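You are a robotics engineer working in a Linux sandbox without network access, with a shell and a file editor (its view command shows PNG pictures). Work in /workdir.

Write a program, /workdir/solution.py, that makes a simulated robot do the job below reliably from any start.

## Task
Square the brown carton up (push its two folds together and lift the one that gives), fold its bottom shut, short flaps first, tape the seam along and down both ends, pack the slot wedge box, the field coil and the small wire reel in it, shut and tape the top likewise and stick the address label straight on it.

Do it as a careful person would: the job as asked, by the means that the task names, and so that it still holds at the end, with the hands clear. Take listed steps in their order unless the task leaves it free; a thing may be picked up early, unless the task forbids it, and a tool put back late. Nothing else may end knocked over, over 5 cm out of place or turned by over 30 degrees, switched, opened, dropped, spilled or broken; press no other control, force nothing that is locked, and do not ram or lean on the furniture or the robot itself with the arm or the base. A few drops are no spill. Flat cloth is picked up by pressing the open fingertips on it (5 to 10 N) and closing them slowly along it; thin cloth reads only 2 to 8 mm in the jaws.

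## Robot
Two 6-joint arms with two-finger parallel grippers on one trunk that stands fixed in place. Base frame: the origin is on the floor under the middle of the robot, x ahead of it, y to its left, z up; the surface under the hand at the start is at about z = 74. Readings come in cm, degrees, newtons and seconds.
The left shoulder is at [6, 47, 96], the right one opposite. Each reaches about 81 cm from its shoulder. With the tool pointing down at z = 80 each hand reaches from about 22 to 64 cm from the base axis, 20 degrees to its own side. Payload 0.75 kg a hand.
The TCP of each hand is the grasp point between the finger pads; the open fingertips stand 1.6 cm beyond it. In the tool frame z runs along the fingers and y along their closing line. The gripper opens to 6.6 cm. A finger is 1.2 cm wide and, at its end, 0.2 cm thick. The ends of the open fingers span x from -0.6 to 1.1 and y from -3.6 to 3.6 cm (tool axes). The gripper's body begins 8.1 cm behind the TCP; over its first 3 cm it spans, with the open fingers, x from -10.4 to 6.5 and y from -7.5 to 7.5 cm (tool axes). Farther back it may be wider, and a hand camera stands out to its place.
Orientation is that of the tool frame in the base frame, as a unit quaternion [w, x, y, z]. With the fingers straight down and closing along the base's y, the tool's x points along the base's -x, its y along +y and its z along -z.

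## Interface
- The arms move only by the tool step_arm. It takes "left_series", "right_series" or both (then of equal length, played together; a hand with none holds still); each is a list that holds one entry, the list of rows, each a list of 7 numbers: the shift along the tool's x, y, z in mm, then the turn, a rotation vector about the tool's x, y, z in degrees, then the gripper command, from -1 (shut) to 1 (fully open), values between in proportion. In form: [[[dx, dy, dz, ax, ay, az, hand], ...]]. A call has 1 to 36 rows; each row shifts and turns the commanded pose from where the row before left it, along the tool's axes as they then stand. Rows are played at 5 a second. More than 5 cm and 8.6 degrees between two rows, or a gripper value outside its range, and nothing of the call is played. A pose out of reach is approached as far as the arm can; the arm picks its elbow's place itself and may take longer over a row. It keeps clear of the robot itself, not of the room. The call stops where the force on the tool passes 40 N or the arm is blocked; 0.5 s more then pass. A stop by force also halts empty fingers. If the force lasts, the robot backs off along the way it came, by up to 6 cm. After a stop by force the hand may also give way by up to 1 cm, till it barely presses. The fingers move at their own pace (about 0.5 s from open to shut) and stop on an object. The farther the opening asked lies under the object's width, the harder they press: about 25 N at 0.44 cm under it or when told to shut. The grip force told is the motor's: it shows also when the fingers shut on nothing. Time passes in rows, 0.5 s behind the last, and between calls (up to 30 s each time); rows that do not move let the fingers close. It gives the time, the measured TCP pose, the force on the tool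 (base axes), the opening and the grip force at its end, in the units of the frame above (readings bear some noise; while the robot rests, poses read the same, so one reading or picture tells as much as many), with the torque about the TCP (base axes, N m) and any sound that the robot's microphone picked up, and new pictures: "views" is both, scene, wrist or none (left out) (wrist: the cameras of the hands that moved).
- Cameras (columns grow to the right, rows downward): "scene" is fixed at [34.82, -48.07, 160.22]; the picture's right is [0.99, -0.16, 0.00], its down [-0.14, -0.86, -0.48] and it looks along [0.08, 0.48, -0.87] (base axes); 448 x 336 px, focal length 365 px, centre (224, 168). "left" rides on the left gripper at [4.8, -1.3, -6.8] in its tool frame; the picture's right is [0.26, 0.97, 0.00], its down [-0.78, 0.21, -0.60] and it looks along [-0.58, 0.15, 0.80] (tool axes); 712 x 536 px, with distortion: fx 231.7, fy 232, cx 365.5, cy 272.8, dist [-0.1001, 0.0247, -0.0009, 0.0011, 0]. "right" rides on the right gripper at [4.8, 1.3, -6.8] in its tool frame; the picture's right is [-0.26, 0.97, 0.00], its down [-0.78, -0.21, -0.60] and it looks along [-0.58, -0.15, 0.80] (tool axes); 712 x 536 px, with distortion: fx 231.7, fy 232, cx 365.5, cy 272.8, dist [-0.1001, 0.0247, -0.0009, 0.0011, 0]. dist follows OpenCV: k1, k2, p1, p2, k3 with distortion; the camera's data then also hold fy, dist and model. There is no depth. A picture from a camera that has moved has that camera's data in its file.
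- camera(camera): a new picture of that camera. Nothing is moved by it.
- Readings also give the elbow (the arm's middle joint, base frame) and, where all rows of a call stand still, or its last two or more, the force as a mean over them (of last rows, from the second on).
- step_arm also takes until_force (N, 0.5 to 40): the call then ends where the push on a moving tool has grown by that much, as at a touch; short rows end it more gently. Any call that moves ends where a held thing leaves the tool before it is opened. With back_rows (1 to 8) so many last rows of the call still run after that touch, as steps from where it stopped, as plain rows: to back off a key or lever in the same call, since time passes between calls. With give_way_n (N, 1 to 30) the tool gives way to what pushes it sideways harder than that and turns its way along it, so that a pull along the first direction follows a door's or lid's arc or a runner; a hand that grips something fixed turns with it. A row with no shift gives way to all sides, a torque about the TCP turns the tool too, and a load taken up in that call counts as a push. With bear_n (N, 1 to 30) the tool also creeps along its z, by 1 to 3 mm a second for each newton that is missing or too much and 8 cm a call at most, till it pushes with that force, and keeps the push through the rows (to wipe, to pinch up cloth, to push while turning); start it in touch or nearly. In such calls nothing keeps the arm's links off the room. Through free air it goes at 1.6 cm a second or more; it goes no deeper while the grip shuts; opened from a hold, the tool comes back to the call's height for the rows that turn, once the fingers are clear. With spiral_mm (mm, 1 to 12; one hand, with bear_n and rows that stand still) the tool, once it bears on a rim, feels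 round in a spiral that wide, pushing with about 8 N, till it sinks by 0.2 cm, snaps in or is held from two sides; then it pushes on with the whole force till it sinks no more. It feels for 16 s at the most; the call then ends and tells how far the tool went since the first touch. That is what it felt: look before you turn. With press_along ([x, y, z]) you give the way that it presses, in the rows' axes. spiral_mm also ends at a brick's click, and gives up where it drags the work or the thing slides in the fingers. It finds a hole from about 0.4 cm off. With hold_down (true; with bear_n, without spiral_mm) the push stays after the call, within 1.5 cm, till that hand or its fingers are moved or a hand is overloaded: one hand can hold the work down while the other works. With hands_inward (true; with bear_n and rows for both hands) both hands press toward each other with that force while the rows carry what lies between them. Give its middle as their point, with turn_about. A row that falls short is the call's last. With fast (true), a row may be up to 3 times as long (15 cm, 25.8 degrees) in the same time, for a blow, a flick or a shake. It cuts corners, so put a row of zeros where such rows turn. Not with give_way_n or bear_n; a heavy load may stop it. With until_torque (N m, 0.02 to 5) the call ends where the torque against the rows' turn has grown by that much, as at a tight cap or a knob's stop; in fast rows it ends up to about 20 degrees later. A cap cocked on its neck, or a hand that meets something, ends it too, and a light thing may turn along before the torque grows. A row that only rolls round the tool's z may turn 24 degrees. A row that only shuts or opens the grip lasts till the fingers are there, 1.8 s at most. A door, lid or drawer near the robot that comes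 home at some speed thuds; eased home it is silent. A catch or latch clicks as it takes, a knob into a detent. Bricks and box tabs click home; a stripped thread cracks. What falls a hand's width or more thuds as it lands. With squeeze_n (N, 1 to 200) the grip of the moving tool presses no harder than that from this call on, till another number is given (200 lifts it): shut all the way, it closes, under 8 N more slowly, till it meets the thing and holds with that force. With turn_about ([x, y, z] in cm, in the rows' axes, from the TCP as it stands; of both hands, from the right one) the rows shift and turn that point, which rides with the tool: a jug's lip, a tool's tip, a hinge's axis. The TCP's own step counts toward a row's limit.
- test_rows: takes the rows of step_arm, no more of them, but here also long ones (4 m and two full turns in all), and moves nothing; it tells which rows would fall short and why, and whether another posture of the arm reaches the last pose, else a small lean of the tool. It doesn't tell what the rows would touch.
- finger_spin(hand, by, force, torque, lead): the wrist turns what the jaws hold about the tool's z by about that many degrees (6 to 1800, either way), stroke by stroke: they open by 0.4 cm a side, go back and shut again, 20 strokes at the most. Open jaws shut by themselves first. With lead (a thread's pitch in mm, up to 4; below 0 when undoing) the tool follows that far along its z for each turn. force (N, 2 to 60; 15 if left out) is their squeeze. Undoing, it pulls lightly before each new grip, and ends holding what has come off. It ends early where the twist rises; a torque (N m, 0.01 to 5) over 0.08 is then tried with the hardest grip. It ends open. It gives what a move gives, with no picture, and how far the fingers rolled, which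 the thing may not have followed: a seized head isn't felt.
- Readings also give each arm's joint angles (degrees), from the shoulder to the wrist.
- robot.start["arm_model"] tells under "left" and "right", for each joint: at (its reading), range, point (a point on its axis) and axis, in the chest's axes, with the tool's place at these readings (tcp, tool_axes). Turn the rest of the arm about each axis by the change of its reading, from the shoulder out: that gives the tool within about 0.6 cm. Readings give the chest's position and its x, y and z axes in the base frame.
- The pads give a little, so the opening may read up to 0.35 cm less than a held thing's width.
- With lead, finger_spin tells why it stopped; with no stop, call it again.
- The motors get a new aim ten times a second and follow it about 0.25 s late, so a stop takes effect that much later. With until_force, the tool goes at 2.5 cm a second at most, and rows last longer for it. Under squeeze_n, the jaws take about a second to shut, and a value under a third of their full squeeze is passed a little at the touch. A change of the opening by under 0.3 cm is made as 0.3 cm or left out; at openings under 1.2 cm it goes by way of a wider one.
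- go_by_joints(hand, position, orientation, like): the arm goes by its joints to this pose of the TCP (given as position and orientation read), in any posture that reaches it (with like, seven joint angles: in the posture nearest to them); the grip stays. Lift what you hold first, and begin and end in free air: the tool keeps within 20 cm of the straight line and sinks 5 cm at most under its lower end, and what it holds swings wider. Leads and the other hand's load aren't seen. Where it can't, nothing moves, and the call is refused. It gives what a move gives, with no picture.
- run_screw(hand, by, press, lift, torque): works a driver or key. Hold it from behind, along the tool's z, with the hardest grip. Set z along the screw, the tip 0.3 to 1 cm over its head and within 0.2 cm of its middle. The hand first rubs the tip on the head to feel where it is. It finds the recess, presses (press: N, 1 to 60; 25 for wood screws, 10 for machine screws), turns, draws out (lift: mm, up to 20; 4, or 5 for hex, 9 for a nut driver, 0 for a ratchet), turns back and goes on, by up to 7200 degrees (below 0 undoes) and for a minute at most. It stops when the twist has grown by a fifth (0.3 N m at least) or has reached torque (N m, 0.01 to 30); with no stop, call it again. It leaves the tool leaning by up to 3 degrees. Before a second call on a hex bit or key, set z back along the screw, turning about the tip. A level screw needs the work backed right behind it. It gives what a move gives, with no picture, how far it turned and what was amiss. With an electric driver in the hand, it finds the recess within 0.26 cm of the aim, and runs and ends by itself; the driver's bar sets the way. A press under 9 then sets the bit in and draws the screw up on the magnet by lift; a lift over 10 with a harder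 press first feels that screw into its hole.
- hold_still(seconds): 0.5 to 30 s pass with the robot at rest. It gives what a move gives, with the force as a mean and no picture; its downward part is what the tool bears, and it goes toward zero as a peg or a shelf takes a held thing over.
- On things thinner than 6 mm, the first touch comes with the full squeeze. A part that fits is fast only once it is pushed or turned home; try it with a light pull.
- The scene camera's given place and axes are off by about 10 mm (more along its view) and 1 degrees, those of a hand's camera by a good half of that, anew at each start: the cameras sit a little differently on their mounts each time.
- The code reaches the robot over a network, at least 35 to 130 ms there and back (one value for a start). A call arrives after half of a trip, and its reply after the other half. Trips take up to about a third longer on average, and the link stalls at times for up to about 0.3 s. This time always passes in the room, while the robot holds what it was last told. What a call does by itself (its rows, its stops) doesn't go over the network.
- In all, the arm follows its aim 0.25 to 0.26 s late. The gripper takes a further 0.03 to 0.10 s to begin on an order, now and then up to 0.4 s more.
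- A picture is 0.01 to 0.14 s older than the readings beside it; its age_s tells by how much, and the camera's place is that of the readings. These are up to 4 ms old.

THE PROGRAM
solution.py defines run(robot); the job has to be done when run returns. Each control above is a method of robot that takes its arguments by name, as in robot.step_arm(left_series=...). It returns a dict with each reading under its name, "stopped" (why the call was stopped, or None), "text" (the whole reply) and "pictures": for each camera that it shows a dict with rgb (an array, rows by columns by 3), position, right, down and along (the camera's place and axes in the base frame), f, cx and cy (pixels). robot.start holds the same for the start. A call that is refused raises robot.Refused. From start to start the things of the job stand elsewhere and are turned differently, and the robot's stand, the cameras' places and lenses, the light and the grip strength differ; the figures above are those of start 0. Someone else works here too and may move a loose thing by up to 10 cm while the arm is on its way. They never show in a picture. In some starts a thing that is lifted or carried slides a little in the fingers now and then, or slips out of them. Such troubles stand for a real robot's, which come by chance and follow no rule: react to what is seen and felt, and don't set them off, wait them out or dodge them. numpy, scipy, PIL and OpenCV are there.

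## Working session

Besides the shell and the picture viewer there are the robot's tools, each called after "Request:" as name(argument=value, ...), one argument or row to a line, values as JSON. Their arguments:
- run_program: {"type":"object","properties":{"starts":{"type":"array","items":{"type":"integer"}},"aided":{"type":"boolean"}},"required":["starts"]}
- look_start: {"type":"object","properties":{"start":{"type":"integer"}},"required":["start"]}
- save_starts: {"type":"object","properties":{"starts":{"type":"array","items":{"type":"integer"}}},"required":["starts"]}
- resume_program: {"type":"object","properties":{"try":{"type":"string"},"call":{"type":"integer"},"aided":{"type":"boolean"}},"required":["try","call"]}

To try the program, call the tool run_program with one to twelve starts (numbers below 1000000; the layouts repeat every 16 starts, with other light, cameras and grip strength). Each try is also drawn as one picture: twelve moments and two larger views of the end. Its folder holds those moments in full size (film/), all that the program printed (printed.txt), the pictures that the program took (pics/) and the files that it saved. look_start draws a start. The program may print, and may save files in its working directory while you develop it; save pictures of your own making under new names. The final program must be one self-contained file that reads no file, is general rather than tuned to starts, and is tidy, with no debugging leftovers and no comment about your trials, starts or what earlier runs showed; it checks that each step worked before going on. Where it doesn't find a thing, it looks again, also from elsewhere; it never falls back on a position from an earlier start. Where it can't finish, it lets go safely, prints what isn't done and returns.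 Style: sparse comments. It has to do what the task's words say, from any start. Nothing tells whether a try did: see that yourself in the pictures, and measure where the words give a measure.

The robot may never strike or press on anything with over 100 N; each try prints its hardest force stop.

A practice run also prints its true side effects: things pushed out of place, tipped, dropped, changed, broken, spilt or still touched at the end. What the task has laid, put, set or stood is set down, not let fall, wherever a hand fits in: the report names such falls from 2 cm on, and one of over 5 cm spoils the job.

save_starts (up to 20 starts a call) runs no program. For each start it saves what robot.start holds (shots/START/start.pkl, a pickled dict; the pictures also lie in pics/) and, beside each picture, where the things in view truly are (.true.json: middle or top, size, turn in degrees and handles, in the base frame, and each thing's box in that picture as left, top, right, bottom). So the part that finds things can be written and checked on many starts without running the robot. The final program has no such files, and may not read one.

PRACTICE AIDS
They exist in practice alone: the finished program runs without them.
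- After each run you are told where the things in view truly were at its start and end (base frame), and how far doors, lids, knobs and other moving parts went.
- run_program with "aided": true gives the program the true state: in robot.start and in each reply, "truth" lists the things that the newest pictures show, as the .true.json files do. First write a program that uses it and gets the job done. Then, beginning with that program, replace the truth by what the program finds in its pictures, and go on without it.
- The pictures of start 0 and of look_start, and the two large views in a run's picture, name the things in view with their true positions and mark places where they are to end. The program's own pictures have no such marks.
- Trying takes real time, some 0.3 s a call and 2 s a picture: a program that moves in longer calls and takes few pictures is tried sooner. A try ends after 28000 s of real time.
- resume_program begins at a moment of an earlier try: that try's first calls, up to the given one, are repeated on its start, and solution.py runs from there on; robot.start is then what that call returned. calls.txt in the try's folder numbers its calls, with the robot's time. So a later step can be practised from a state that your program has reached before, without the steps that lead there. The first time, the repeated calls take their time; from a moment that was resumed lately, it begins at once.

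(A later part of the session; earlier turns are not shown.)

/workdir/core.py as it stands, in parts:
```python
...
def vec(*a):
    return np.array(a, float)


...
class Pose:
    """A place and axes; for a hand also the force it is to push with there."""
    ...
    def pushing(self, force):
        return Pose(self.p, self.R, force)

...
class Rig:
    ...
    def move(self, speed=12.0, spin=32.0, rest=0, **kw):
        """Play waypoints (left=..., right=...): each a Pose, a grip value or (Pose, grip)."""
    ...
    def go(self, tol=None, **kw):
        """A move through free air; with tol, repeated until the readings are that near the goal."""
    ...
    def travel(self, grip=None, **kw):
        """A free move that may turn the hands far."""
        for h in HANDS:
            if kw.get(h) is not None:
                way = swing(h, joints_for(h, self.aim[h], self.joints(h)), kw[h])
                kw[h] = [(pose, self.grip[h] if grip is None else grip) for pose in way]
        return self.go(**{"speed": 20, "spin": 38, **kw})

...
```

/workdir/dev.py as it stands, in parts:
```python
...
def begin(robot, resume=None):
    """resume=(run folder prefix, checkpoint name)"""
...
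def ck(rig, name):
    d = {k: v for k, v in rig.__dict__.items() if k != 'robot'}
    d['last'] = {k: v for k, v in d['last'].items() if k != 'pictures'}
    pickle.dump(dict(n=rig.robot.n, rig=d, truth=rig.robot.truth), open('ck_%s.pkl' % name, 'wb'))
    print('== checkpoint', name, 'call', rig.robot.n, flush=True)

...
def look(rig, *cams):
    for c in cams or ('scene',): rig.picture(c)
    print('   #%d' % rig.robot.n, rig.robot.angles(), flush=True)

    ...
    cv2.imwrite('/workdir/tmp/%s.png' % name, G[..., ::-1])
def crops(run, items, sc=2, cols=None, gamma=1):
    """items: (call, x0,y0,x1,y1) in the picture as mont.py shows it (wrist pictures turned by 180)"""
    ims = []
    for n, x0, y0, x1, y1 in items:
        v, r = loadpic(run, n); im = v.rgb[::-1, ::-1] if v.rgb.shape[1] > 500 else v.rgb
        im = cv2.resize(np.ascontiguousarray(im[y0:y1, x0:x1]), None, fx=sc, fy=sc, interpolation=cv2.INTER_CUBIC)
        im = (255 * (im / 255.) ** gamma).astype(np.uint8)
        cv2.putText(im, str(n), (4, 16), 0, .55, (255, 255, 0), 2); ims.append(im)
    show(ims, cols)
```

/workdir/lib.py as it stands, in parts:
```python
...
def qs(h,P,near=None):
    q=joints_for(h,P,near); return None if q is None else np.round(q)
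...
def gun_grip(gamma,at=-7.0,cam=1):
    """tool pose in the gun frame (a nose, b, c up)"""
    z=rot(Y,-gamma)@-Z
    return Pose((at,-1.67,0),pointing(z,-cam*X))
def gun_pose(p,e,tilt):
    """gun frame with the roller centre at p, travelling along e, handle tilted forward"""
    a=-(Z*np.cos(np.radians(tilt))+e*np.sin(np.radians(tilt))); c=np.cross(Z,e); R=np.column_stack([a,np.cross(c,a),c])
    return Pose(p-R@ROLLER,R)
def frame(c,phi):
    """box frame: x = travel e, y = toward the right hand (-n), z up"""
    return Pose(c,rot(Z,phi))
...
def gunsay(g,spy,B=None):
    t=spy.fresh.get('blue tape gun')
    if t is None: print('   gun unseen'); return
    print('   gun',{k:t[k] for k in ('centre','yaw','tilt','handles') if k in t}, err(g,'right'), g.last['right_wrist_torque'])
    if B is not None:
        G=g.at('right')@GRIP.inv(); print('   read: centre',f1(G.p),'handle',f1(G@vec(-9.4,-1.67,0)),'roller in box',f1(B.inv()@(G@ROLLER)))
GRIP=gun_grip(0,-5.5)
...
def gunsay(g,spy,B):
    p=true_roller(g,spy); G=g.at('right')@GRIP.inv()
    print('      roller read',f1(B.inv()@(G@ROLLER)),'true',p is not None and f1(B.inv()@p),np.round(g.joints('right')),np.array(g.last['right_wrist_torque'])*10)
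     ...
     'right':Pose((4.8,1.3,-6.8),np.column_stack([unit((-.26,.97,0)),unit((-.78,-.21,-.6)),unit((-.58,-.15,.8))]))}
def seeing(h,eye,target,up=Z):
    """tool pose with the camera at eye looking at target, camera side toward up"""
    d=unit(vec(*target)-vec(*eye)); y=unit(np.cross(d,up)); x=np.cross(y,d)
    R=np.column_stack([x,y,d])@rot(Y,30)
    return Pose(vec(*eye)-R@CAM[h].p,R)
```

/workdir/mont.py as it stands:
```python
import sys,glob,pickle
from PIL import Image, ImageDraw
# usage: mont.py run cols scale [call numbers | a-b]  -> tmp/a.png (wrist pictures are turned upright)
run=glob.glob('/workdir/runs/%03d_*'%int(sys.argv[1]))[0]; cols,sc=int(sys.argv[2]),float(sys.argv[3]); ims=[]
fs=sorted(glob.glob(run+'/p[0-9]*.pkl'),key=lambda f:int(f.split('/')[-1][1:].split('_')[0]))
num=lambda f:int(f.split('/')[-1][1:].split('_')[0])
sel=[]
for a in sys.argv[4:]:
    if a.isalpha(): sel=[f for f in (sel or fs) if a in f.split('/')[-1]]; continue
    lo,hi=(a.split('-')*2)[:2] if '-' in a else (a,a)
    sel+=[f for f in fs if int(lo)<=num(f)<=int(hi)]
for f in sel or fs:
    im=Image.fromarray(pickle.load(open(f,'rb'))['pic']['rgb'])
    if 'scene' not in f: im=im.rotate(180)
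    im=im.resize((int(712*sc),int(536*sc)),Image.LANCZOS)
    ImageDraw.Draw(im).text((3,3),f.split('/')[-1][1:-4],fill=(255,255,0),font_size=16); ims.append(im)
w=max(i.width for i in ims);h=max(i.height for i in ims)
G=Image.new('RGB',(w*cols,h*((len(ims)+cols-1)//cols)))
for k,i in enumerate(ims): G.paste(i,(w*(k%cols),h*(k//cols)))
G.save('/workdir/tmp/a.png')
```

Request:
resume_program(
  try="030_start8",
  call=216,
  aided=true,
)

```text
start 8: the program ran to its end; ended at 253 s after 18 calls; force stops 0; side effects: pk gun is still touched; picture: runs/031_start8/film.png
truly, at the start (base frame, cm): brown carton middle [46.4, 6.7, 74.2], turned -86.0 degrees; slot wedge box middle [42.7, 32.4, 76.1], turned -86.0 degrees; brown carton inside top [42.0, 6.4, 81.8], turned -86.0 degrees; field coil middle [51.3, 37.8, 76.2], turned -86.0 degrees; small wire reel middle [52.0, 28.0, 76.5], turned -86.0 degrees; address label middle [35.3, -33.2, 81.5], turned -82.0 degrees; packing board middle [47.5, 32.7, 74.3], turned -86.0 degrees; brown carton back bottom flap middle [38.6, -8.8, 75.1], turned to 0.0 degrees (shut 90.0, open 0.0); brown carton back wall middle [47.5, -8.2, 75.1], turned to 178.0 degrees (shut 90.0, open 0.0); brown carton front bottom flap middle [37.6, 6.1, 74.2], turned to 0.0 degrees (shut 90.0, open 0.0); brown carton left bottom flap middle [37.8, 9.2, 74.8], turned to 0.0 degrees (shut 90.0, open 0.0); brown carton left wall middle [46.2, 9.8, 74.8], turned to 2.0 degrees (shut 90.0, open 0.0); label feeder middle [38.6, -32.7, 77.7], turned -82.0 degrees; brown carton back top flap middle [56.4, -7.6, 75.1], turned to 0.0 degrees (shut 90.0, open 0.0); brown carton left top flap middle [54.7, 10.4, 74.8],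 turned to 0.0 degrees (shut 90.0, open 0.0); brown carton front top flap middle [55.3, 7.4, 74.2], turned to 0.0 degrees (shut 90.0, open 0.0)
truly, at the end (base frame, cm): brown carton middle [37.2, -8.2, 86.6], turned -10.0 degrees; slot wedge box middle [44.6, 35.0, 76.1], turned -96.0 degrees; brown carton inside top [38.5, -0.6, 91.1], turned -10.0 degrees; field coil middle [54.0, 38.8, 76.2], turned -96.0 degrees; small wire reel middle [53.0, 29.1, 76.5], turned -97.0 degrees; address label middle [35.3, -33.2, 81.5], turned -82.0 degrees; blue tape gun middle [35.0, 0.9, 108.3], turned -12.0 degrees; brown carton back bottom flap middle [39.8, 3.1, 91.9], turned to 87.8 degrees (shut 90.0, open 0.0); brown carton right bottom flap middle [45.6, -1.7, 91.3], turned to 89.6 degrees (shut 90.0, open 0.0); brown carton back wall middle [40.5, 6.8, 86.6], turned to 92.6 degrees (shut 90.0, open 0.0); brown carton right wall middle [49.4, -2.5, 86.6], turned to 87.4 degrees (shut 90.0, open 0.0); brown carton front bottom flap middle [37.8, -4.4, 91.9], turned to 87.4 degrees (shut 90.0, open 0.0); brown carton left bottom flap middle [32.0, 0.4, 91.1], turned to 93.7 degrees (shut 90.0, open 0.0); brown carton back top flap middle [40.5, 6.8, 77.8], turned to 1.2 degrees (shut 90.0, open 0.0); brown carton right top flap middle [49.3, -2.5, 78.2], turned to 0.9 degrees (shut 90.0, open 0.0); brown carton left wall middle [28.3, 1.2, 86.6], turned to 87.4 degrees (shut 90.0, open 0.0)
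truly, parts that move: brown carton back bottom flap turns from 90 (shut) to 0 (open) degrees: 0 at the start, 0 to 87.8 on the way, 87.8 at the end; brown carton back wall turns from 90 (shut) to 0 (open) degrees: 178 at the start, 92.6 to 178 on the way, 92.6 at the end; brown carton front bottom flap turns from 90 (shut) to 0 (open) degrees: 0 at the start, 0 to 87.4 on the way, 87.4 at the end; brown carton left bottom flap turns from 90 (shut) to 0 (open) degrees: 0 at the start, 0 to 93.7 on the way, 93.7 at the end; brown carton left wall turns from 90 (shut) to 0 (open) degrees: 2 at the start, 2 to 87.4 on the way, 87.4 at the end; brown carton back top flap turns from 90 (shut) to 0 (open) degrees: 0 at the start, 0 to 1.8 on the way, 1.2 at the end; brown carton left top flap turns from 90 (shut) to 0 (open) degrees: 0 at the start, 0 to 0 on the way, 0 at the end; brown carton front top flap turns from 90 (shut) to 0 (open) degrees: 0 at the start, -0.1 to 0.4 on the way, 0.4 at the end
aw -10 tilt 90 pe gun [43.1 -0.3 109.3] yaw -137 tilt 87
      roller read [-0.7 0.2 96.6] true [1.3 -0.3 95.3] [ 37.  15.  89. 104.  45.  72.] [2.3 1.7 3. ]
#221 mv t=243.9 | R[37.3 -0.5 115.1] F[12 11 -3] w2.2 heard: rip
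   #222 babf=71.2 batf=1.5 baw=92.6 frbf=70.4 lebf=93.7 lew=87.4 riw=87.4 | carton [37.2 -8.1 86.6] yaw -10 tilt 90 pe gun [39.6 0.4 110.1] yaw -11 tilt 87
      roller read [-6.5 -0.0 96.9] true [-4.0 -1.2 95.5] [ 44.   9. 100. 114.  41.  27.] [ 0.3 -0.2  3.7]
#223 mv t=245.6 | R[37.2 -0.6 112.8] F[1 2 8] w2.2 heard: rip
   #224 babf=86.5 batf=1.5 baw=92.6 frbf=86.4 lebf=93.7 lew=87.4 ribf=89.6 riw=87.4 | carton [37.2 -8.1 86.6] yaw -10 tilt 90 pe gun [39.5 0.4 108.0] yaw -8 tilt 88
      roller read [-7.2 -0.3 94.9] true [-4.6 -1.5 93.6] [ 44.  10. 104. 120.  44.  16.] [-4.9 -1.9 -2.9]
#225 mv t=246.8 | R[35.4 -0.4 112.6] F[11 9 -0] w2.2 heard: rip
   #226 babf=87.8 batf=1.3 baw=92.6 frbf=87.4 lebf=93.7 lew=87.4 ribf=89.6 riw=87.4 | carton [37.2 -8.1 86.6] yaw -10 tilt 90 pe gun [37.7 0.5 107.8] yaw -9 tilt 88
      roller read [-5.4 0.0 94.7] true [-2.8 -1.3 93.4] [ 46.   8. 106. 122.  42.  14.] [ 0.5 -4.1  3.1]
#227 mv t=248.2 | R[32.5 0.3 112.5] F[10 10 -1] w2.2 heard: rip
   #228 babf=87.8 batf=1.3 baw=92.6 frbf=87.4 lebf=93.7 lew=87.4 ribf=89.6 riw=87.4 | carton [37.2 -8.1 86.6] yaw -10 tilt 90 pe gun [34.6 1.1 107.8] yaw -8 tilt 88
      roller read [-2.4 -0.0 94.6] true [0.5 -1.3 93.3] [ 50.   6. 110. 127.  40.  10.] [ 0.7 -3.   3.3]
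#229 mv t=249.6 | R[29.6 0.8 112.4] F[9 10 -2] w2.2 heard: rip
   #230 babf=87.8 batf=1.3 baw=92.6 frbf=87.4 lebf=93.7 lew=87.4 ribf=89.6 riw=87.4 | carton [37.2 -8.1 86.6] yaw -10 tilt 90 pe gun [31.7 1.5 107.8] yaw -8 tilt 88
      roller read [0.6 0.0 94.5] true [3.3 -1.2 93.4] [ 54.   4. 113. 133.  37.   5.] [ 1.1 -2.6  2.6]
#231 mv t=252.1 | R[36.1 -0.5 114.4] F[-7 -6 -1] w2.2
   #232 babf=87.8 batf=1.3 baw=92.6 frbf=87.4 lebf=93.7 lew=87.4 ribf=89.6 riw=87.4 | carton [37.2 -8.1 86.6] yaw -10 tilt 90 pe gun [37.0 0.6 108.3] yaw -13 tilt 89
      roller read [0.9 -0.1 94.6] true [3.3 -0.8 93.3] [ 45.   8. 104. 119.  41.  39.] [ 2.2 -0.4  1.3]
#233 mv t=253.3 | R[34.1 -0.1 114.4] F[10 9 -0] w2.2 heard: rip
   #234 babf=87.8 batf=1.2 baw=92.6 frbf=87.4 lebf=93.7 lew=87.4 ribf=89.6 riw=87.4 | carton [37.2 -8.2 86.6] yaw -10 tilt 90 pe gun [35.0 0.9 108.3] yaw -12 tilt 89
      roller read [3.0 -0.1 94.5] true [5.3 -0.8 93.3] [ 48.   6. 106. 122.  40.  37.] [ 1.1 -1.4  2.7]
== checkpoint a call 234
```

```bash
cd /workdir && python3 - <<'EOF'
from dev import *
crops(31,[(n,190,110,560,340) for n in range(218,235,2)],1.6,3,.8)
EOF
```

```text
(no output)
```

View /workdir/tmp/a.png

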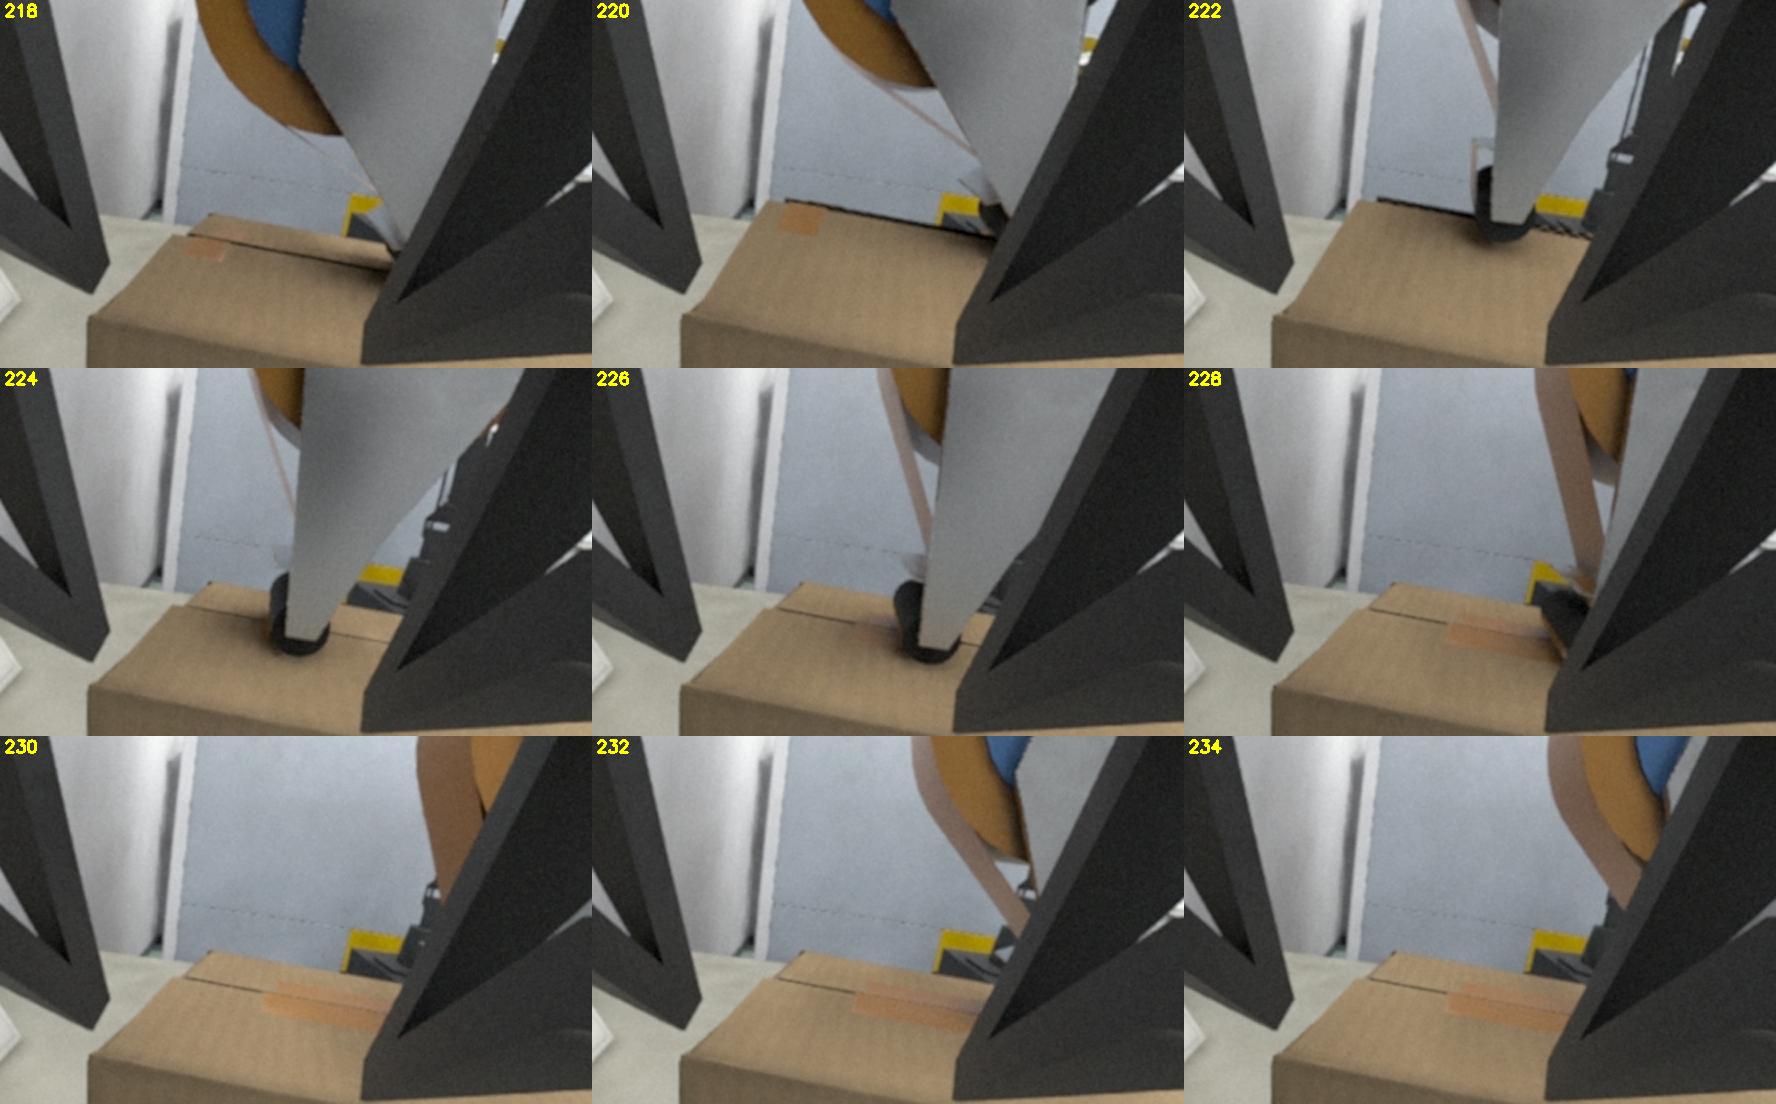

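```bash
cd /workdir && sed -i 's/def seeing(h,eye,target,up=Z):/def seeing(h,eye,target,up=Z,off=50):/; s/@rot(Y,30)$/@rot(Y,off)/' lib.py && sed -i 's/def crops(run, items, sc=2, cols=None, gamma=1):/def crops(run, items, sc=2, cols=None, gamma=1, flip=False):/; s/if v.rgb.shape\[1\] > 500 else v.rgb/if flip else v.rgb/' dev.py && cat > exp.py <<'EOF'
from lib import *
def run(robot):
    g,spy=begin(robot,('031','a'))
    B=frame((38.85,-.55,0),169.8); e=B.R[:,0]; top=91.9
    off=vec(-2.3,1.35,-1.4)
    def G(x,dz,t,F=(0,0,0),n=-.4): return (gun_pose(B@vec(x,n,top+dz)-off,e,t)@GRIP).pushing(B.R@vec(*F))
    def st(*P,cams=('left',),**k):
        g.move(right=list(P),speed=4,**k); look(g,*cams); gunsay(g,spy,B)
    g.go(left=g.aim['left']+vec(0,4,4))
    g.travel(left=seeing('left',(41,19,101),(37,0,93))); look(g,'left')
    st(G(6,0,8))
    st(G(7,0,2))
    st(G(8,0,-4))
    st(G(9,0,-10))
    st(G(9,4,-10))
    st(G(9,8,10))
    ck(g,'a')
EOF
python3 dry.py 8
```

```text
dry ok: calls 249 rows 61resume at call 234
```

Request:
resume_program(
  try="031_start8",
  call=234,
  aided=true,
)

```text
start 8: the program ran to its end; ended at 271 s after 15 calls; force stops 0; side effects: pk gun is still touched; picture: runs/032_start8/film.png
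truly, at the start (base frame, cm): brown carton middle [46.4, 6.7, 74.2], turned -86.0 degrees; slot wedge box middle [42.7, 32.4, 76.1], turned -86.0 degrees; brown carton inside top [42.0, 6.4, 81.8], turned -86.0 degrees; field coil middle [51.3, 37.8, 76.2], turned -86.0 degrees; small wire reel middle [52.0, 28.0, 76.5], turned -86.0 degrees; address label middle [35.3, -33.2, 81.5], turned -82.0 degrees; packing board middle [47.5, 32.7, 74.3], turned -86.0 degrees; brown carton back bottom flap middle [38.6, -8.8, 75.1], turned to 0.0 degrees (shut 90.0, open 0.0); brown carton back wall middle [47.5, -8.2, 75.1], turned to 178.0 degrees (shut 90.0, open 0.0); brown carton front bottom flap middle [37.6, 6.1, 74.2], turned to 0.0 degrees (shut 90.0, open 0.0); brown carton left bottom flap middle [37.8, 9.2, 74.8], turned to 0.0 degrees (shut 90.0, open 0.0); brown carton left wall middle [46.2, 9.8, 74.8], turned to 2.0 degrees (shut 90.0, open 0.0); label feeder middle [38.6, -32.7, 77.7], turned -82.0 degrees; brown carton back top flap middle [56.4, -7.6, 75.1], turned to 0.0 degrees (shut 90.0, open 0.0); brown carton left top flap middle [54.7, 10.4, 74.8], turned to 0.0 degrees (shut 90.0, open 0.0); brown carton front top flap middle [55.3, 7.4, 74.2], turned to 0.0 degrees (shut 90.0, open 0.0)
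truly, at the end (base frame, cm): brown carton middle [37.2, -8.3, 86.6], turned -10.0 degrees; brown carton inside top [38.5, -0.8, 91.1], turned -10.0 degrees; field coil middle [54.0, 38.8, 76.2], turned -96.0 degrees; small wire reel middle [53.0, 29.1, 76.5], turned -97.0 degrees; address label middle [35.3, -33.2, 81.5], turned -82.0 degrees; blue tape gun middle [32.8, 1.2, 114.9], turned -26.0 degrees; brown carton back bottom flap middle [39.8, 2.9, 91.9], turned to 87.9 degrees (shut 90.0, open 0.0); brown carton left bottom flap middle [32.0, 0.2, 91.1], turned to 93.7 degrees (shut 90.0, open 0.0); brown carton back wall middle [40.5, 6.7, 86.6], turned to 92.6 degrees (shut 90.0, open 0.0); brown carton front bottom flap middle [37.8, -4.6, 91.9], turned to 87.4 degrees (shut 90.0, open 0.0); brown carton left wall middle [28.3, 1.0, 86.6], turned to 87.4 degrees (shut 90.0, open 0.0); brown carton right bottom flap middle [45.6, -1.9, 91.3], turned to 89.6 degrees (shut 90.0, open 0.0); brown carton back top flap middle [40.5, 6.7, 77.8], turned to 0.1 degrees (shut 90.0, open 0.0); brown carton left top flap middle [28.3, 1.0, 78.2], turned to 0.4 degrees (shut 90.0, open 0.0); brown carton front top flap middle [37.2, -8.2, 77.8], turned to 2.1 degrees (shut 90.0, open 0.0); packing board middle [49.4, 34.6, 74.3], turned -97.0 degrees
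truly, parts that move: brown carton back bottom flap turns from 90 (shut) to 0 (open) degrees: 0 at the start, 0 to 87.9 on the way, 87.9 at the end; brown carton back wall turns from 90 (shut) to 0 (open) degrees: 178 at the start, 92.6 to 178 on the way, 92.6 at the end; brown carton front bottom flap turns from 90 (shut) to 0 (open) degrees: 0 at the start, 0 to 87.4 on the way, 87.4 at the end; brown carton left bottom flap turns from 90 (shut) to 0 (open) degrees: 0 at the start, 0 to 93.7 on the way, 93.7 at the end; brown carton left wall turns from 90 (shut) to 0 (open) degrees: 2 at the start, 2 to 87.4 on the way, 87.4 at the end; brown carton back top flap turns from 90 (shut) to 0 (open) degrees: 0 at the start, 0 to 1.8 on the way, 0.1 at the end; brown carton left top flap turns from 90 (shut) to 0 (open) degrees: 0 at the start, 0 to 0.4 on the way, 0.4 at the end; brown carton front top flap turns from 90 (shut) to 0 (open) degrees: 0 at the start, 0 to 2.1 on the way, 2.1 at the end
#235 mv t=254.5 | L[47.6 12.9 100.7] F[15 -8 -1] w6.6
#236 mv t=261.9 | L[37.9 11.2 100.1] F[2 -0 4] w6.6 heard: rip
   #237 babf=87.9 batf=1 baw=92.6 frbf=87.4 lebf=93.7 lew=87.4 | carton [37.2 -8.2 86.6] yaw -10 tilt 90 pe gun [34.9 0.9 108.3] yaw -12 tilt 89
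#238 mv t=262.9 | R[35.5 -0.4 114.4] F[-8 -5 -1] w2.2
   #239 babf=87.9 baw=92.6 frbf=87.4 frtf=1.7 lebf=93.7 lew=87.4 | carton [37.2 -8.3 86.6] yaw -10 tilt 90 pe gun [35.8 0.7 108.0] yaw -19 tilt 89
      roller read [4.1 0.0 94.5] true [6.4 -0.7 93.3] [ 46.   7. 104. 120.  41.  46.] [ 0.2  0.8 -2.7]
#240 mv t=263.9 | R[36.6 -0.5 114.2] F[-7 -5 -1] w2.2 heard: rip
   #241 babf=87.9 baw=92.6 frbf=87.4 frtf=1.9 lebf=93.7 lew=87.4 | carton [37.1 -8.3 86.6] yaw -10 tilt 90 pe gun [36.3 0.7 107.5] yaw -99 tilt 88
      roller read [5.3 0.0 94.5] true [7.6 -0.6 93.3] [ 45.   8. 103. 118.  41.  54.] [ 1.2  1.4 -3.5]
#242 mv t=264.9 | R[37.6 -0.7 113.8] F[-9 -7 -1] w2.2
   #243 babf=87.9 baw=92.6 frbf=87.4 frtf=2.1 lebf=93.7 lew=87.4 | carton [37.1 -8.4 86.6] yaw -10 tilt 90 pe gun [36.7 0.5 106.9] yaw -172 tilt 88
      roller read [6.4 0.1 94.6] true [8.8 -0.2 93.4] [ 43.  10. 102. 117.  43.  61.] [ 1.1  2.4 -3.8]
#244 mv t=266.1 | R[38.6 -1.0 113.1] F[-6 -6 0] w2.2 heard: rip
   #245 babf=87.9 baw=92.6 frbf=87.4 frtf=2.1 lebf=93.7 lew=87.4 | carton [37.1 -8.3 86.6] yaw -10 tilt 90 pe gun [37.1 0.3 106.1] yaw -178 tilt 88
      roller read [7.5 0.3 94.5] true [9.8 0.1 93.3] [ 42.  11. 101. 117.  44.  68.] [-1.   2.3  0.1]
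#246 mv t=267.7 | R[39.0 -0.8 115.8] F[3 3 -12] w2.2
   #247 babf=87.9 baw=92.6 frbf=87.4 frtf=2.1 lebf=93.7 lew=87.4 | carton [37.2 -8.3 86.6] yaw -10 tilt 90 pe gun [37.7 0.3 108.8] yaw -174 tilt 87
      roller read [6.9 0.4 97.1] true [9.0 0.1 95.9] [ 42.  10.  97. 110.  41.  75.] [2.3 0.8 2.6]
#248 mv t=270.5 | R[32.0 0.4 121.1] F[8 7 -7] w2.2
   #249 babf=87.9 baw=92.6 frbf=87.4 frtf=2.1 lebf=93.7 lew=87.4 | carton [37.2 -8.3 86.6] yaw -10 tilt 90 pe gun [32.8 1.2 114.9] yaw -26 tilt 87
      roller read [7.3 0.4 101.2] true [9.0 -0.2 100.1] [ 51.   0.  98. 104.  31.  65.] [2.  1.9 3.3]
== checkpoint a call 249
```

```bash
cd /workdir && python3 - <<'EOF'
from dev import *
crops(32,[(n,220,90,540,290) for n in range(237,250,2)],1.8,3,.8)
EOF
```

```text
(no output)
```

View /workdir/tmp/a.png

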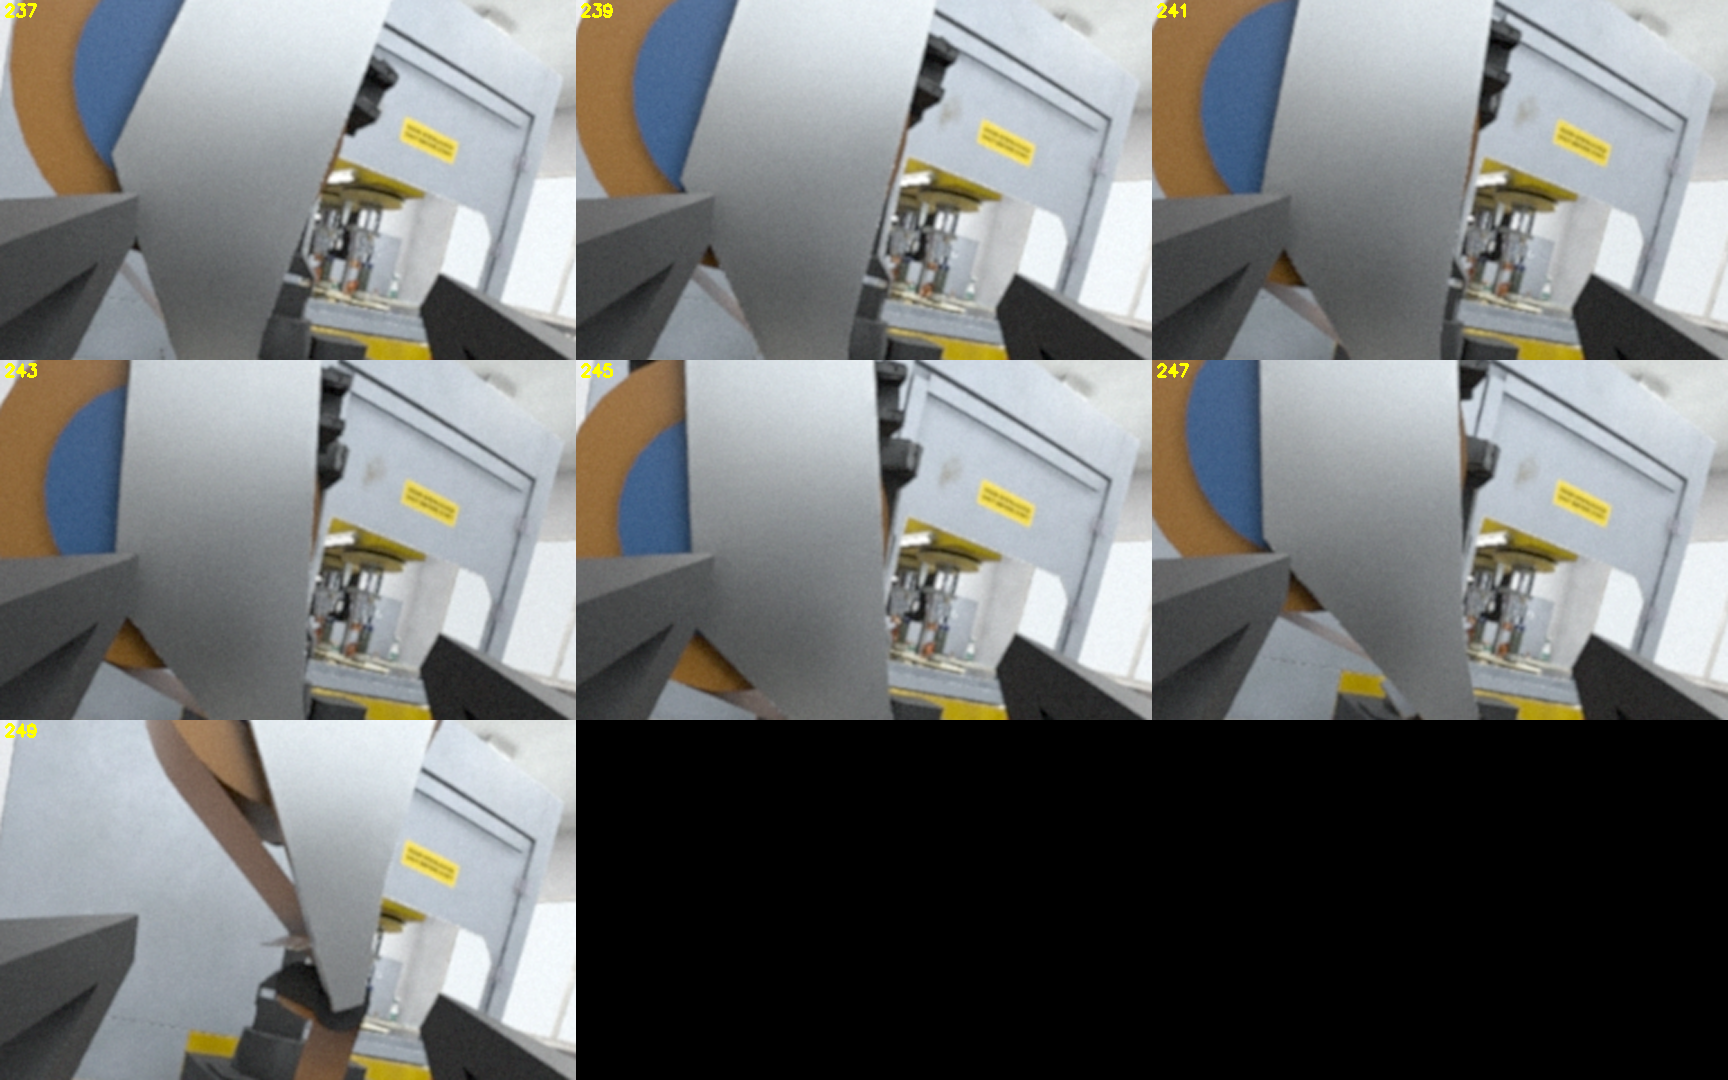

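```bash
cd /workdir && python3 - <<'EOF'
from dev import *
crops(32,[(n,160,230,520,480) for n in (237,245,247,249)],2.2,2,.8)
EOF
```

```text
(no output)
```

View /workdir/tmp/a.png

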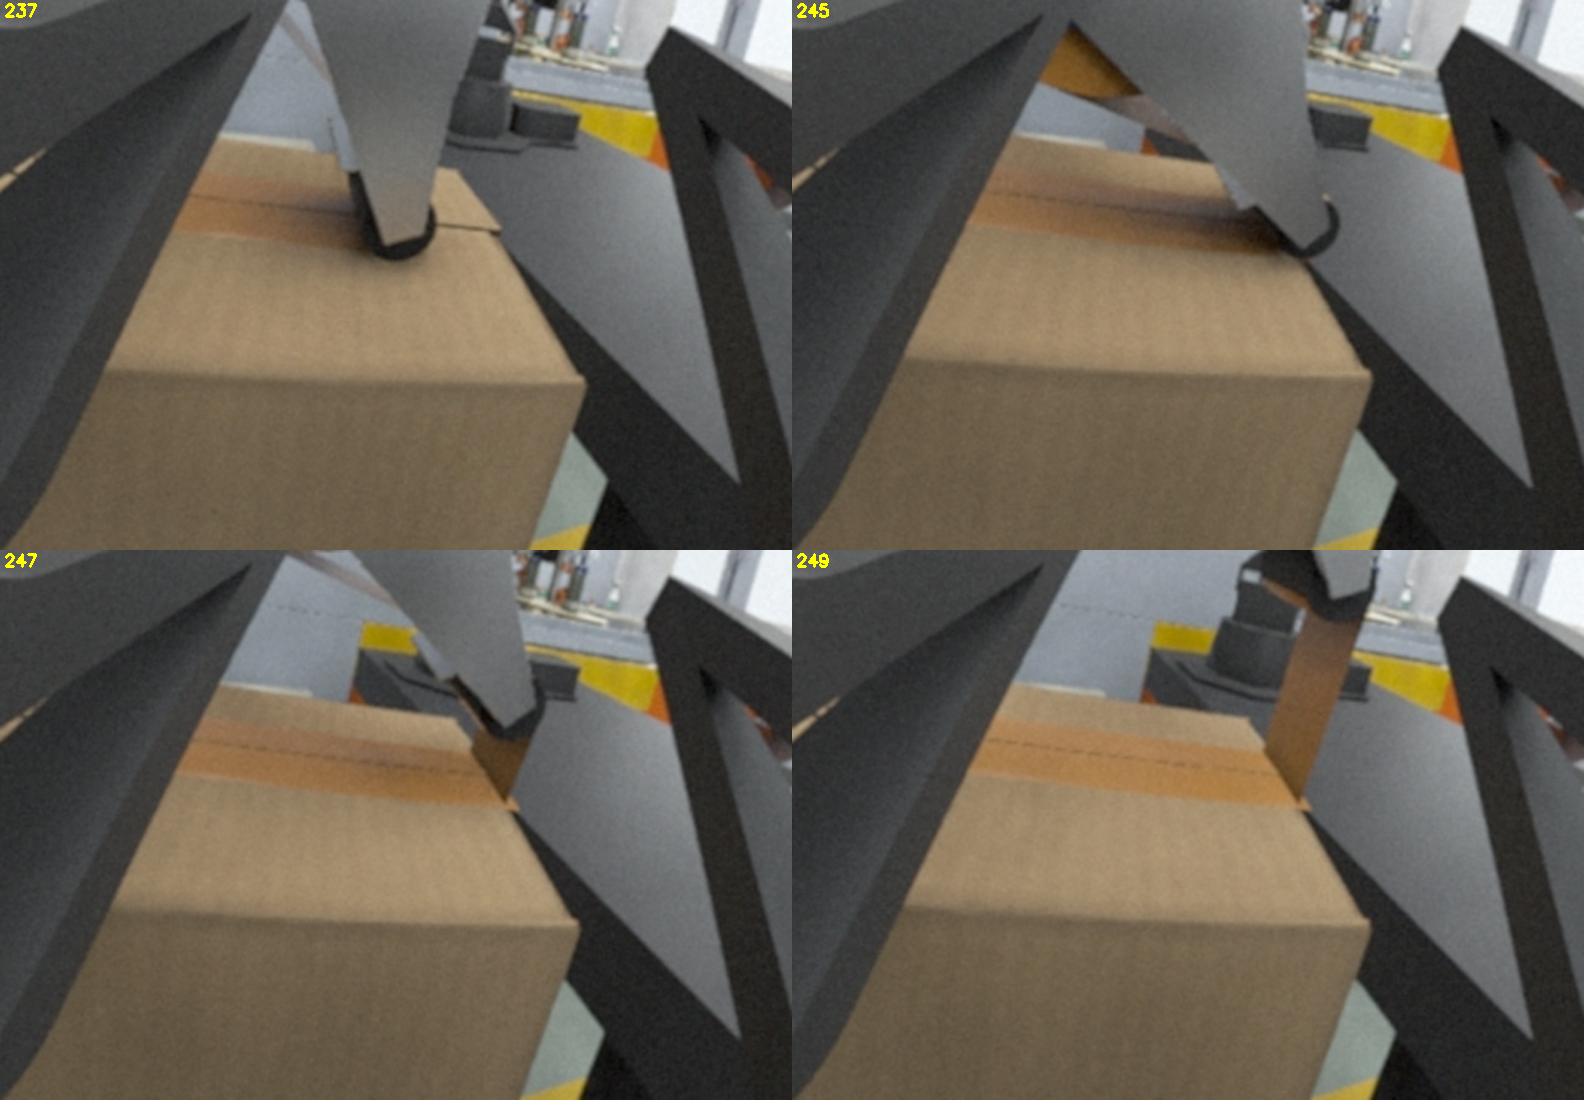

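```bash
cd /workdir
python3 - <<'EOF'
from lib import *
G=Pose((56.9,-39.2,76.9),rot(Z,92))
for gam,cam in ((40,1),(40,-1),(55,-1)):
  print('gamma',gam,cam,'pick',qs('right',G@gun_grip(gam,-5.5,cam)))
  for phi,c in ((170,(38.8,-.7,0)),(150,(38.8,-4,0))):
    B=frame(c,phi); e=B.R[:,0]
    for top in (91.9,):
      print(phi,top)
      for x,dz,t in ((-14,-5,0),(-11.9,-5,-20),(-11.9,0,10),(0,1.2,10),(10,1.2,35),(11.9,-5,45),(11.9,-5,10),(16,0,10)):
        P=gun_pose(B@vec(x,0,top+dz),e,t)@gun_grip(gam,-5.5,cam)
        print('  ',x,dz,t,P.p,qs('right',P))
EOF
```

```text
gamma 40 1 pick [ -11.   57.   64.   40.   75. -120.]
170 91.9
   -14 -5 0 [ 55.9  -3.7 106.6] [ 31.  47.  30.  38.  70. 129.]
   -11.9 -5 -20 [ 60.3  -4.5 104.2] None
   -11.9 0 10 [ 50.4  -2.8 111.8] [ 37.  29.  51.  31.  59. 126.]
   0 1.2 10 [ 38.7  -0.7 113. ] [ 49.  12.  75.  24.  47. 135.]
   10 1.2 35 [ 20.6   2.5 111.1] [  83.    1.   97.  -44.   35. -168.]
   11.9 -5 45 [ 15.8   3.4 103.2] [  93.    7.  108.  -77.   39. -135.]
   11.9 -5 10 [ 27.    1.4 106.8] [ 64.   4.  98.  12.  28. 152.]
   16 0 10 [ 23.    2.1 111.8] [ 71.   1.  92.   1.  37. 165.]
150 91.9
   -14 -5 0 [ 53.9 -12.7 106.6] [ 28.  19.  76.  35.  45. 131.]
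   -11.9 -5 -20 [ 57.7 -14.9 104.2] [ 19.  31.  63.  49.  61. 133.]
   -11.9 0 10 [ 49.   -9.9 111.8] [ 37.  11.  78.  17.  42. 144.]
   0 1.2 10 [ 38.7  -4.  113. ] [ 53.   5.  84.  -2.  40. 169.]
   10 1.2 35 [ 22.8   5.3 111.1] [  86.   14.   80.  -54.   56. -151.]
   11.9 -5 45 [ 18.5   7.7 103.2] [  94.   24.   84.  -68.   60. -138.]
   11.9 -5 10 [ 28.4   2.  106.8] [  71.    7.   94.  -28.   33. -157.]
   16 0 10 [ 24.9   4.  111.8] [  77.    8.   83.  -28.   45. -156.]
gamma 40 -1 pick [-11.  57.  64.  40.  75.  60.]
170 91.9
   -14 -5 0 [ 55.9  -3.7 106.6] [ 31.  47.  30.  38.  70. -51.]
   -11.9 -5 -20 [ 60.3  -4.5 104.2] None
   -11.9 0 10 [ 50.4  -2.8 111.8] [ 37.  29.  51.  31.  59. -54.]
   0 1.2 10 [ 38.7  -0.7 113. ] [ 49.  12.  75.  24.  47. -45.]
   10 1.2 35 [ 20.6   2.5 111.1] [ 83.   1.  97. -44.  35.  12.]
   11.9 -5 45 [ 15.8   3.4 103.2] [ 93.   7. 108. -77.  39.  45.]
   11.9 -5 10 [ 27.    1.4 106.8] [ 64.   4.  98.  12.  28. -28.]
   16 0 10 [ 23.    2.1 111.8] [ 71.   1.  92.   1.  37. -15.]
150 91.9
   -14 -5 0 [ 53.9 -12.7 106.6] [ 28.  19.  76.  35.  45. -49.]
   -11.9 -5 -20 [ 57.7 -14.9 104.2] [ 19.  31.  63.  49.  61. -47.]
   -11.9 0 10 [ 49.   -9.9 111.8] [ 37.  11.  78.  17.  42. -36.]
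   0 1.2 10 [ 38.7  -4.  113. ] [ 53.   5.  84.  -2.  40. -11.]
   10 1.2 35 [ 22.8   5.3 111.1] [ 86.  14.  80. -54.  56.  29.]
   11.9 -5 45 [ 18.5   7.7 103.2] [ 94.  24.  84. -68.  60.  42.]
   11.9 -5 10 [ 28.4   2.  106.8] [ 71.   7.  94. -28.  33.  23.]
   16 0 10 [ 24.9   4.  111.8] [ 77.   8.  83. -28.  45.  24.]
gamma 55 -1 pick [-15.  64.  58.  52.  84.  55.]
170 91.9
   -14 -5 0 [ 55.9  -3.7 106.6] None
   -11.9 -5 -20 [ 60.3  -4.5 104.2] None
   -11.9 0 10 [ 50.4  -2.8 111.8] None
   0 1.2 10 [ 38.7  -0.7 113. ] [ 52.  20.  56.   9.  69. -32.]
   10 1.2 35 [ 20.6   2.5 111.1] [ 85.   8.  83. -38.  58.   6.]
   11.9 -5 45 [ 15.8   3.4 103.2] [ 95.  13.  94. -59.  56.  28.]
   11.9 -5 10 [ 27.    1.4 106.8] [ 67.  10.  83.  -0.  51. -16.]
   16 0 10 [ 23.    2.1 111.8] [ 72.   9.  75.  -4.  60. -10.]
150 91.9
   -14 -5 0 [ 53.9 -12.7 106.6] [ 30.  27.  58.  18.  65. -33.]
   -11.9 -5 -20 [ 57.7 -14.9 104.2] [ 21.  43.  35.  36.  84. -31.]
   -11.9 0 10 [ 49.   -9.9 111.8] [ 39.  19.  60.   4.  65. -24.]
   0 1.2 10 [ 38.7  -4.  113. ] [55. 14. 66. -6. 65. -8.]
   10 1.2 35 [ 22.8   5.3 111.1] [ 86.  23.  60. -44.  77.  18.]
   11.9 -5 45 [ 18.5   7.7 103.2] [ 94.  32.  65. -55.  77.  29.]
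   11.9 -5 10 [ 28.4   2.  106.8] [ 71.  14.  78. -17.  56.  13.]
   16 0 10 [ 24.9   4.  111.8] [ 76.  17.  64. -18.  68.  15.]
```

```bash
cd /workdir && sed -i 's/up=Z,off=50/up=Z,off=8/' lib.py && cat > exp.py <<'EOF'
from lib import *
def run(robot):
    g,spy=begin(robot,('032','a'))
    B=frame((38.8,-.75,0),169.8); e=B.R[:,0]; top=91.9
    off=vec(-2.1,1.0,-1.2)
    def G(x,dz,t,F=(0,0,0),n=0): return (gun_pose(B@vec(x,n,top+dz)-off,e,t)@GRIP).pushing(B.R@vec(*F))
    def st(*P,cams=('left',),**k):
        g.move(right=list(P),speed=4,**k); look(g,*cams); gunsay(g,spy,B)
    g.travel(left=seeing('left',(27,21,98),(26,2,90))); look(g,'left')
    st(G(14,6,30),G(17,1,35))
    st(G(15,-3,35))
    st(G(13.6,-4.5,30))
    st(G(13.6,-4.5,20))
    st(G(13.6,-4.5,10))
    st(G(13.6,-4.5,0))
    st(G(17,-2,10))
    ck(g,'a')
EOF
python3 dry.py 8
```

```text
resume at call 249
Traceback (most recent call last):
  File "/workdir/dry.py", line 56, in <module>
    with contextlib.redirect_stdout(io.StringIO() if len(sys.argv)<3 else sys.stdout): exp.run(m)
                                                                                       ~~~~~~~^^^
  File "/workdir/exp.py", line 10, in run
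    st(G(14,6,30),G(17,1,35))
    ~~^^^^^^^^^^^^^^^^^^^^^^^
  File "/workdir/exp.py", line 8, in st
    g.move(right=list(P),speed=4,**k); look(g,*cams); gunsay(g,spy,B)
    ~~~~~~^^^^^^^^^^^^^^^^^^^^^^^^^^^
  File "/workdir/core.py", line 232, in move
    rows = {h: self.compensate(h, steps[h] + [now[h]] * rest) for h in ways}
               ~~~~~~~~~~~~~~~^^^^^^^^^^^^^^^^^^^^^^^^^^^^^^^
  File "/workdir/core.py", line 247, in compensate
    raise Failed(f"the {hand} hand cannot reach {np.round(pose.p)}")
core.Failed: the right hand cannot reach [ 16.   3. 112.]
```

Request:
resume_program(
  try="032_start8",
  call=249,
  aided=true,
)

```text
start 8: the program crashed; ended at 274 s after 2 calls; force stops 0; side effects: pk gun is still touched; picture: runs/033_start8/film.png
truly, at the start (base frame, cm): brown carton middle [46.4, 6.7, 74.2], turned -86.0 degrees; slot wedge box middle [42.7, 32.4, 76.1], turned -86.0 degrees; brown carton inside top [42.0, 6.4, 81.8], turned -86.0 degrees; field coil middle [51.3, 37.8, 76.2], turned -86.0 degrees; small wire reel middle [52.0, 28.0, 76.5], turned -86.0 degrees; address label middle [35.3, -33.2, 81.5], turned -82.0 degrees; packing board middle [47.5, 32.7, 74.3], turned -86.0 degrees; brown carton back bottom flap middle [38.6, -8.8, 75.1], turned to 0.0 degrees (shut 90.0, open 0.0); brown carton back wall middle [47.5, -8.2, 75.1], turned to 178.0 degrees (shut 90.0, open 0.0); brown carton front bottom flap middle [37.6, 6.1, 74.2], turned to 0.0 degrees (shut 90.0, open 0.0); brown carton left bottom flap middle [37.8, 9.2, 74.8], turned to 0.0 degrees (shut 90.0, open 0.0); brown carton left wall middle [46.2, 9.8, 74.8], turned to 2.0 degrees (shut 90.0, open 0.0); label feeder middle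 [38.6, -32.7, 77.7], turned -82.0 degrees; brown carton back top flap middle [56.4, -7.6, 75.1], turned to 0.0 degrees (shut 90.0, open 0.0); brown carton left top flap middle [54.7, 10.4, 74.8], turned to 0.0 degrees (shut 90.0, open 0.0); brown carton front top flap middle [55.3, 7.4, 74.2], turned to 0.0 degrees (shut 90.0, open 0.0)
truly, at the end (base frame, cm): brown carton middle [37.2, -8.3, 86.6], turned -10.0 degrees; slot wedge box middle [44.6, 35.0, 76.1], turned -96.0 degrees; brown carton inside top [38.5, -0.8, 91.1], turned -10.0 degrees; field coil middle [54.0, 38.8, 76.2], turned -96.0 degrees; small wire reel middle [53.0, 29.1, 76.5], turned -97.0 degrees; address label middle [35.3, -33.2, 81.5], turned -82.0 degrees; blue tape gun middle [32.8, 1.2, 114.9], turned -25.0 degrees; brown carton left wall middle [28.3, 1.0, 86.6], turned to 87.4 degrees (shut 90.0, open 0.0); brown carton left bottom flap middle [32.0, 0.2, 91.1], turned to 93.7 degrees (shut 90.0, open 0.0); brown carton back wall middle [40.5, 6.7, 86.6], turned to 92.6 degrees (shut 90.0, open 0.0); brown carton left top flap middle [28.3, 1.0, 78.2], turned to 0.4 degrees (shut 90.0, open 0.0); brown carton back bottom flap middle [39.8, 2.9, 91.9], turned to 87.9 degrees (shut 90.0, open 0.0); brown carton back top flap middle [40.5, 6.7, 77.8], turned to 0.1 degrees (shut 90.0, open 0.0); brown carton front bottom flap middle [37.8, -4.6, 91.9], turned to 87.4 degrees (shut 90.0, open 0.0); brown carton right bottom flap middle [45.6, -1.9, 91.3], turned to 89.6 degrees (shut 90.0, open 0.0); brown carton front top flap middle [37.2, -8.2, 77.8], turned to 2.1 degrees (shut 90.0, open 0.0)
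truly, parts that move: brown carton back bottom flap turns from 90 (shut) to 0 (open) degrees: 0 at the start, 0 to 87.9 on the way, 87.9 at the end; brown carton back wall turns from 90 (shut) to 0 (open) degrees: 178 at the start, 92.6 to 178 on the way, 92.6 at the end; brown carton front bottom flap turns from 90 (shut) to 0 (open) degrees: 0 at the start, 0 to 87.4 on the way, 87.4 at the end; brown carton left bottom flap turns from 90 (shut) to 0 (open) degrees: 0 at the start, 0 to 93.7 on the way, 93.7 at the end; brown carton left wall turns from 90 (shut) to 0 (open) degrees: 2 at the start, 2 to 87.4 on the way, 87.4 at the end; brown carton back top flap turns from 90 (shut) to 0 (open) degrees: 0 at the start, 0 to 1.2 on the way, 0.1 at the end; brown carton left top flap turns from 90 (shut) to 0 (open) degrees: 0 at the start, 0 to 0.4 on the way, 0.4 at the end; brown carton front top flap turns from 90 (shut) to 0 (open) degrees: 0 at the start, 0 to 2.1 on the way, 2.1 at the end
#250 mv t=273.5 | L[25.5 15.7 91.9] F[6 -3 -9] w6.6
   #251 babf=87.9 baw=92.6 frbf=87.4 frtf=2.1 lebf=93.7 lew=87.4 ribf=89.6 | carton [37.2 -8.3 86.6] yaw -10 tilt 90 pe gun [32.8 1.2 114.9] yaw -25 tilt 87
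Traceback (most recent call last):
  File "/workdir/exp.py", line 10, in run
    st(G(14,6,30),G(17,1,35))
    ~~^^^^^^^^^^^^^^^^^^^^^^^
  File "/workdir/exp.py", line 8, in st
    g.move(right=list(P),speed=4,**k); look(g,*cams); gunsay(g,spy,B)
    ~~~~~~^^^^^^^^^^^^^^^^^^^^^^^^^^^
  File "/workdir/core.py", line 232, in move
    rows = {h: self.compensate(h, steps[h] + [now[h]] * rest) for h in ways}
               ~~~~~~~~~~~~~~~^^^^^^^^^^^^^^^^^^^^^^^^^^^^^^^
  File "/workdir/core.py", line 247, in compensate
    raise Failed(f"the {hand} hand cannot reach {np.round(pose.p)}")
core.Failed: the right hand cannot reach [ 16.   3. 112.]
```

```bash
cd /workdir && python3 - <<'EOF'
from dev import *
crops(33,[(n,240,40,500,240) for n in range(251,266,2)],1.7,4,.8)
EOF
```

```text
Traceback (most recent call last):
  File "<stdin>", line 2, in <module>
  File "/workdir/dev.py", line 89, in crops
    v, r = loadpic(run, n); im = v.rgb[::-1, ::-1] if flip else v.rgb
           ~~~~~~~^^^^^^^^
  File "/workdir/dev.py", line 65, in loadpic
    f = glob.glob('/workdir/runs/%03d_*/p%03d_*.pkl' % (run, n))[0]
        ~~~~~~~~~~~~~~~~~~~~~~~~~~~~~~~~~~~~~~~~~~~~~~~~~~~~~~~~^^^
IndexError: list index out of range
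```

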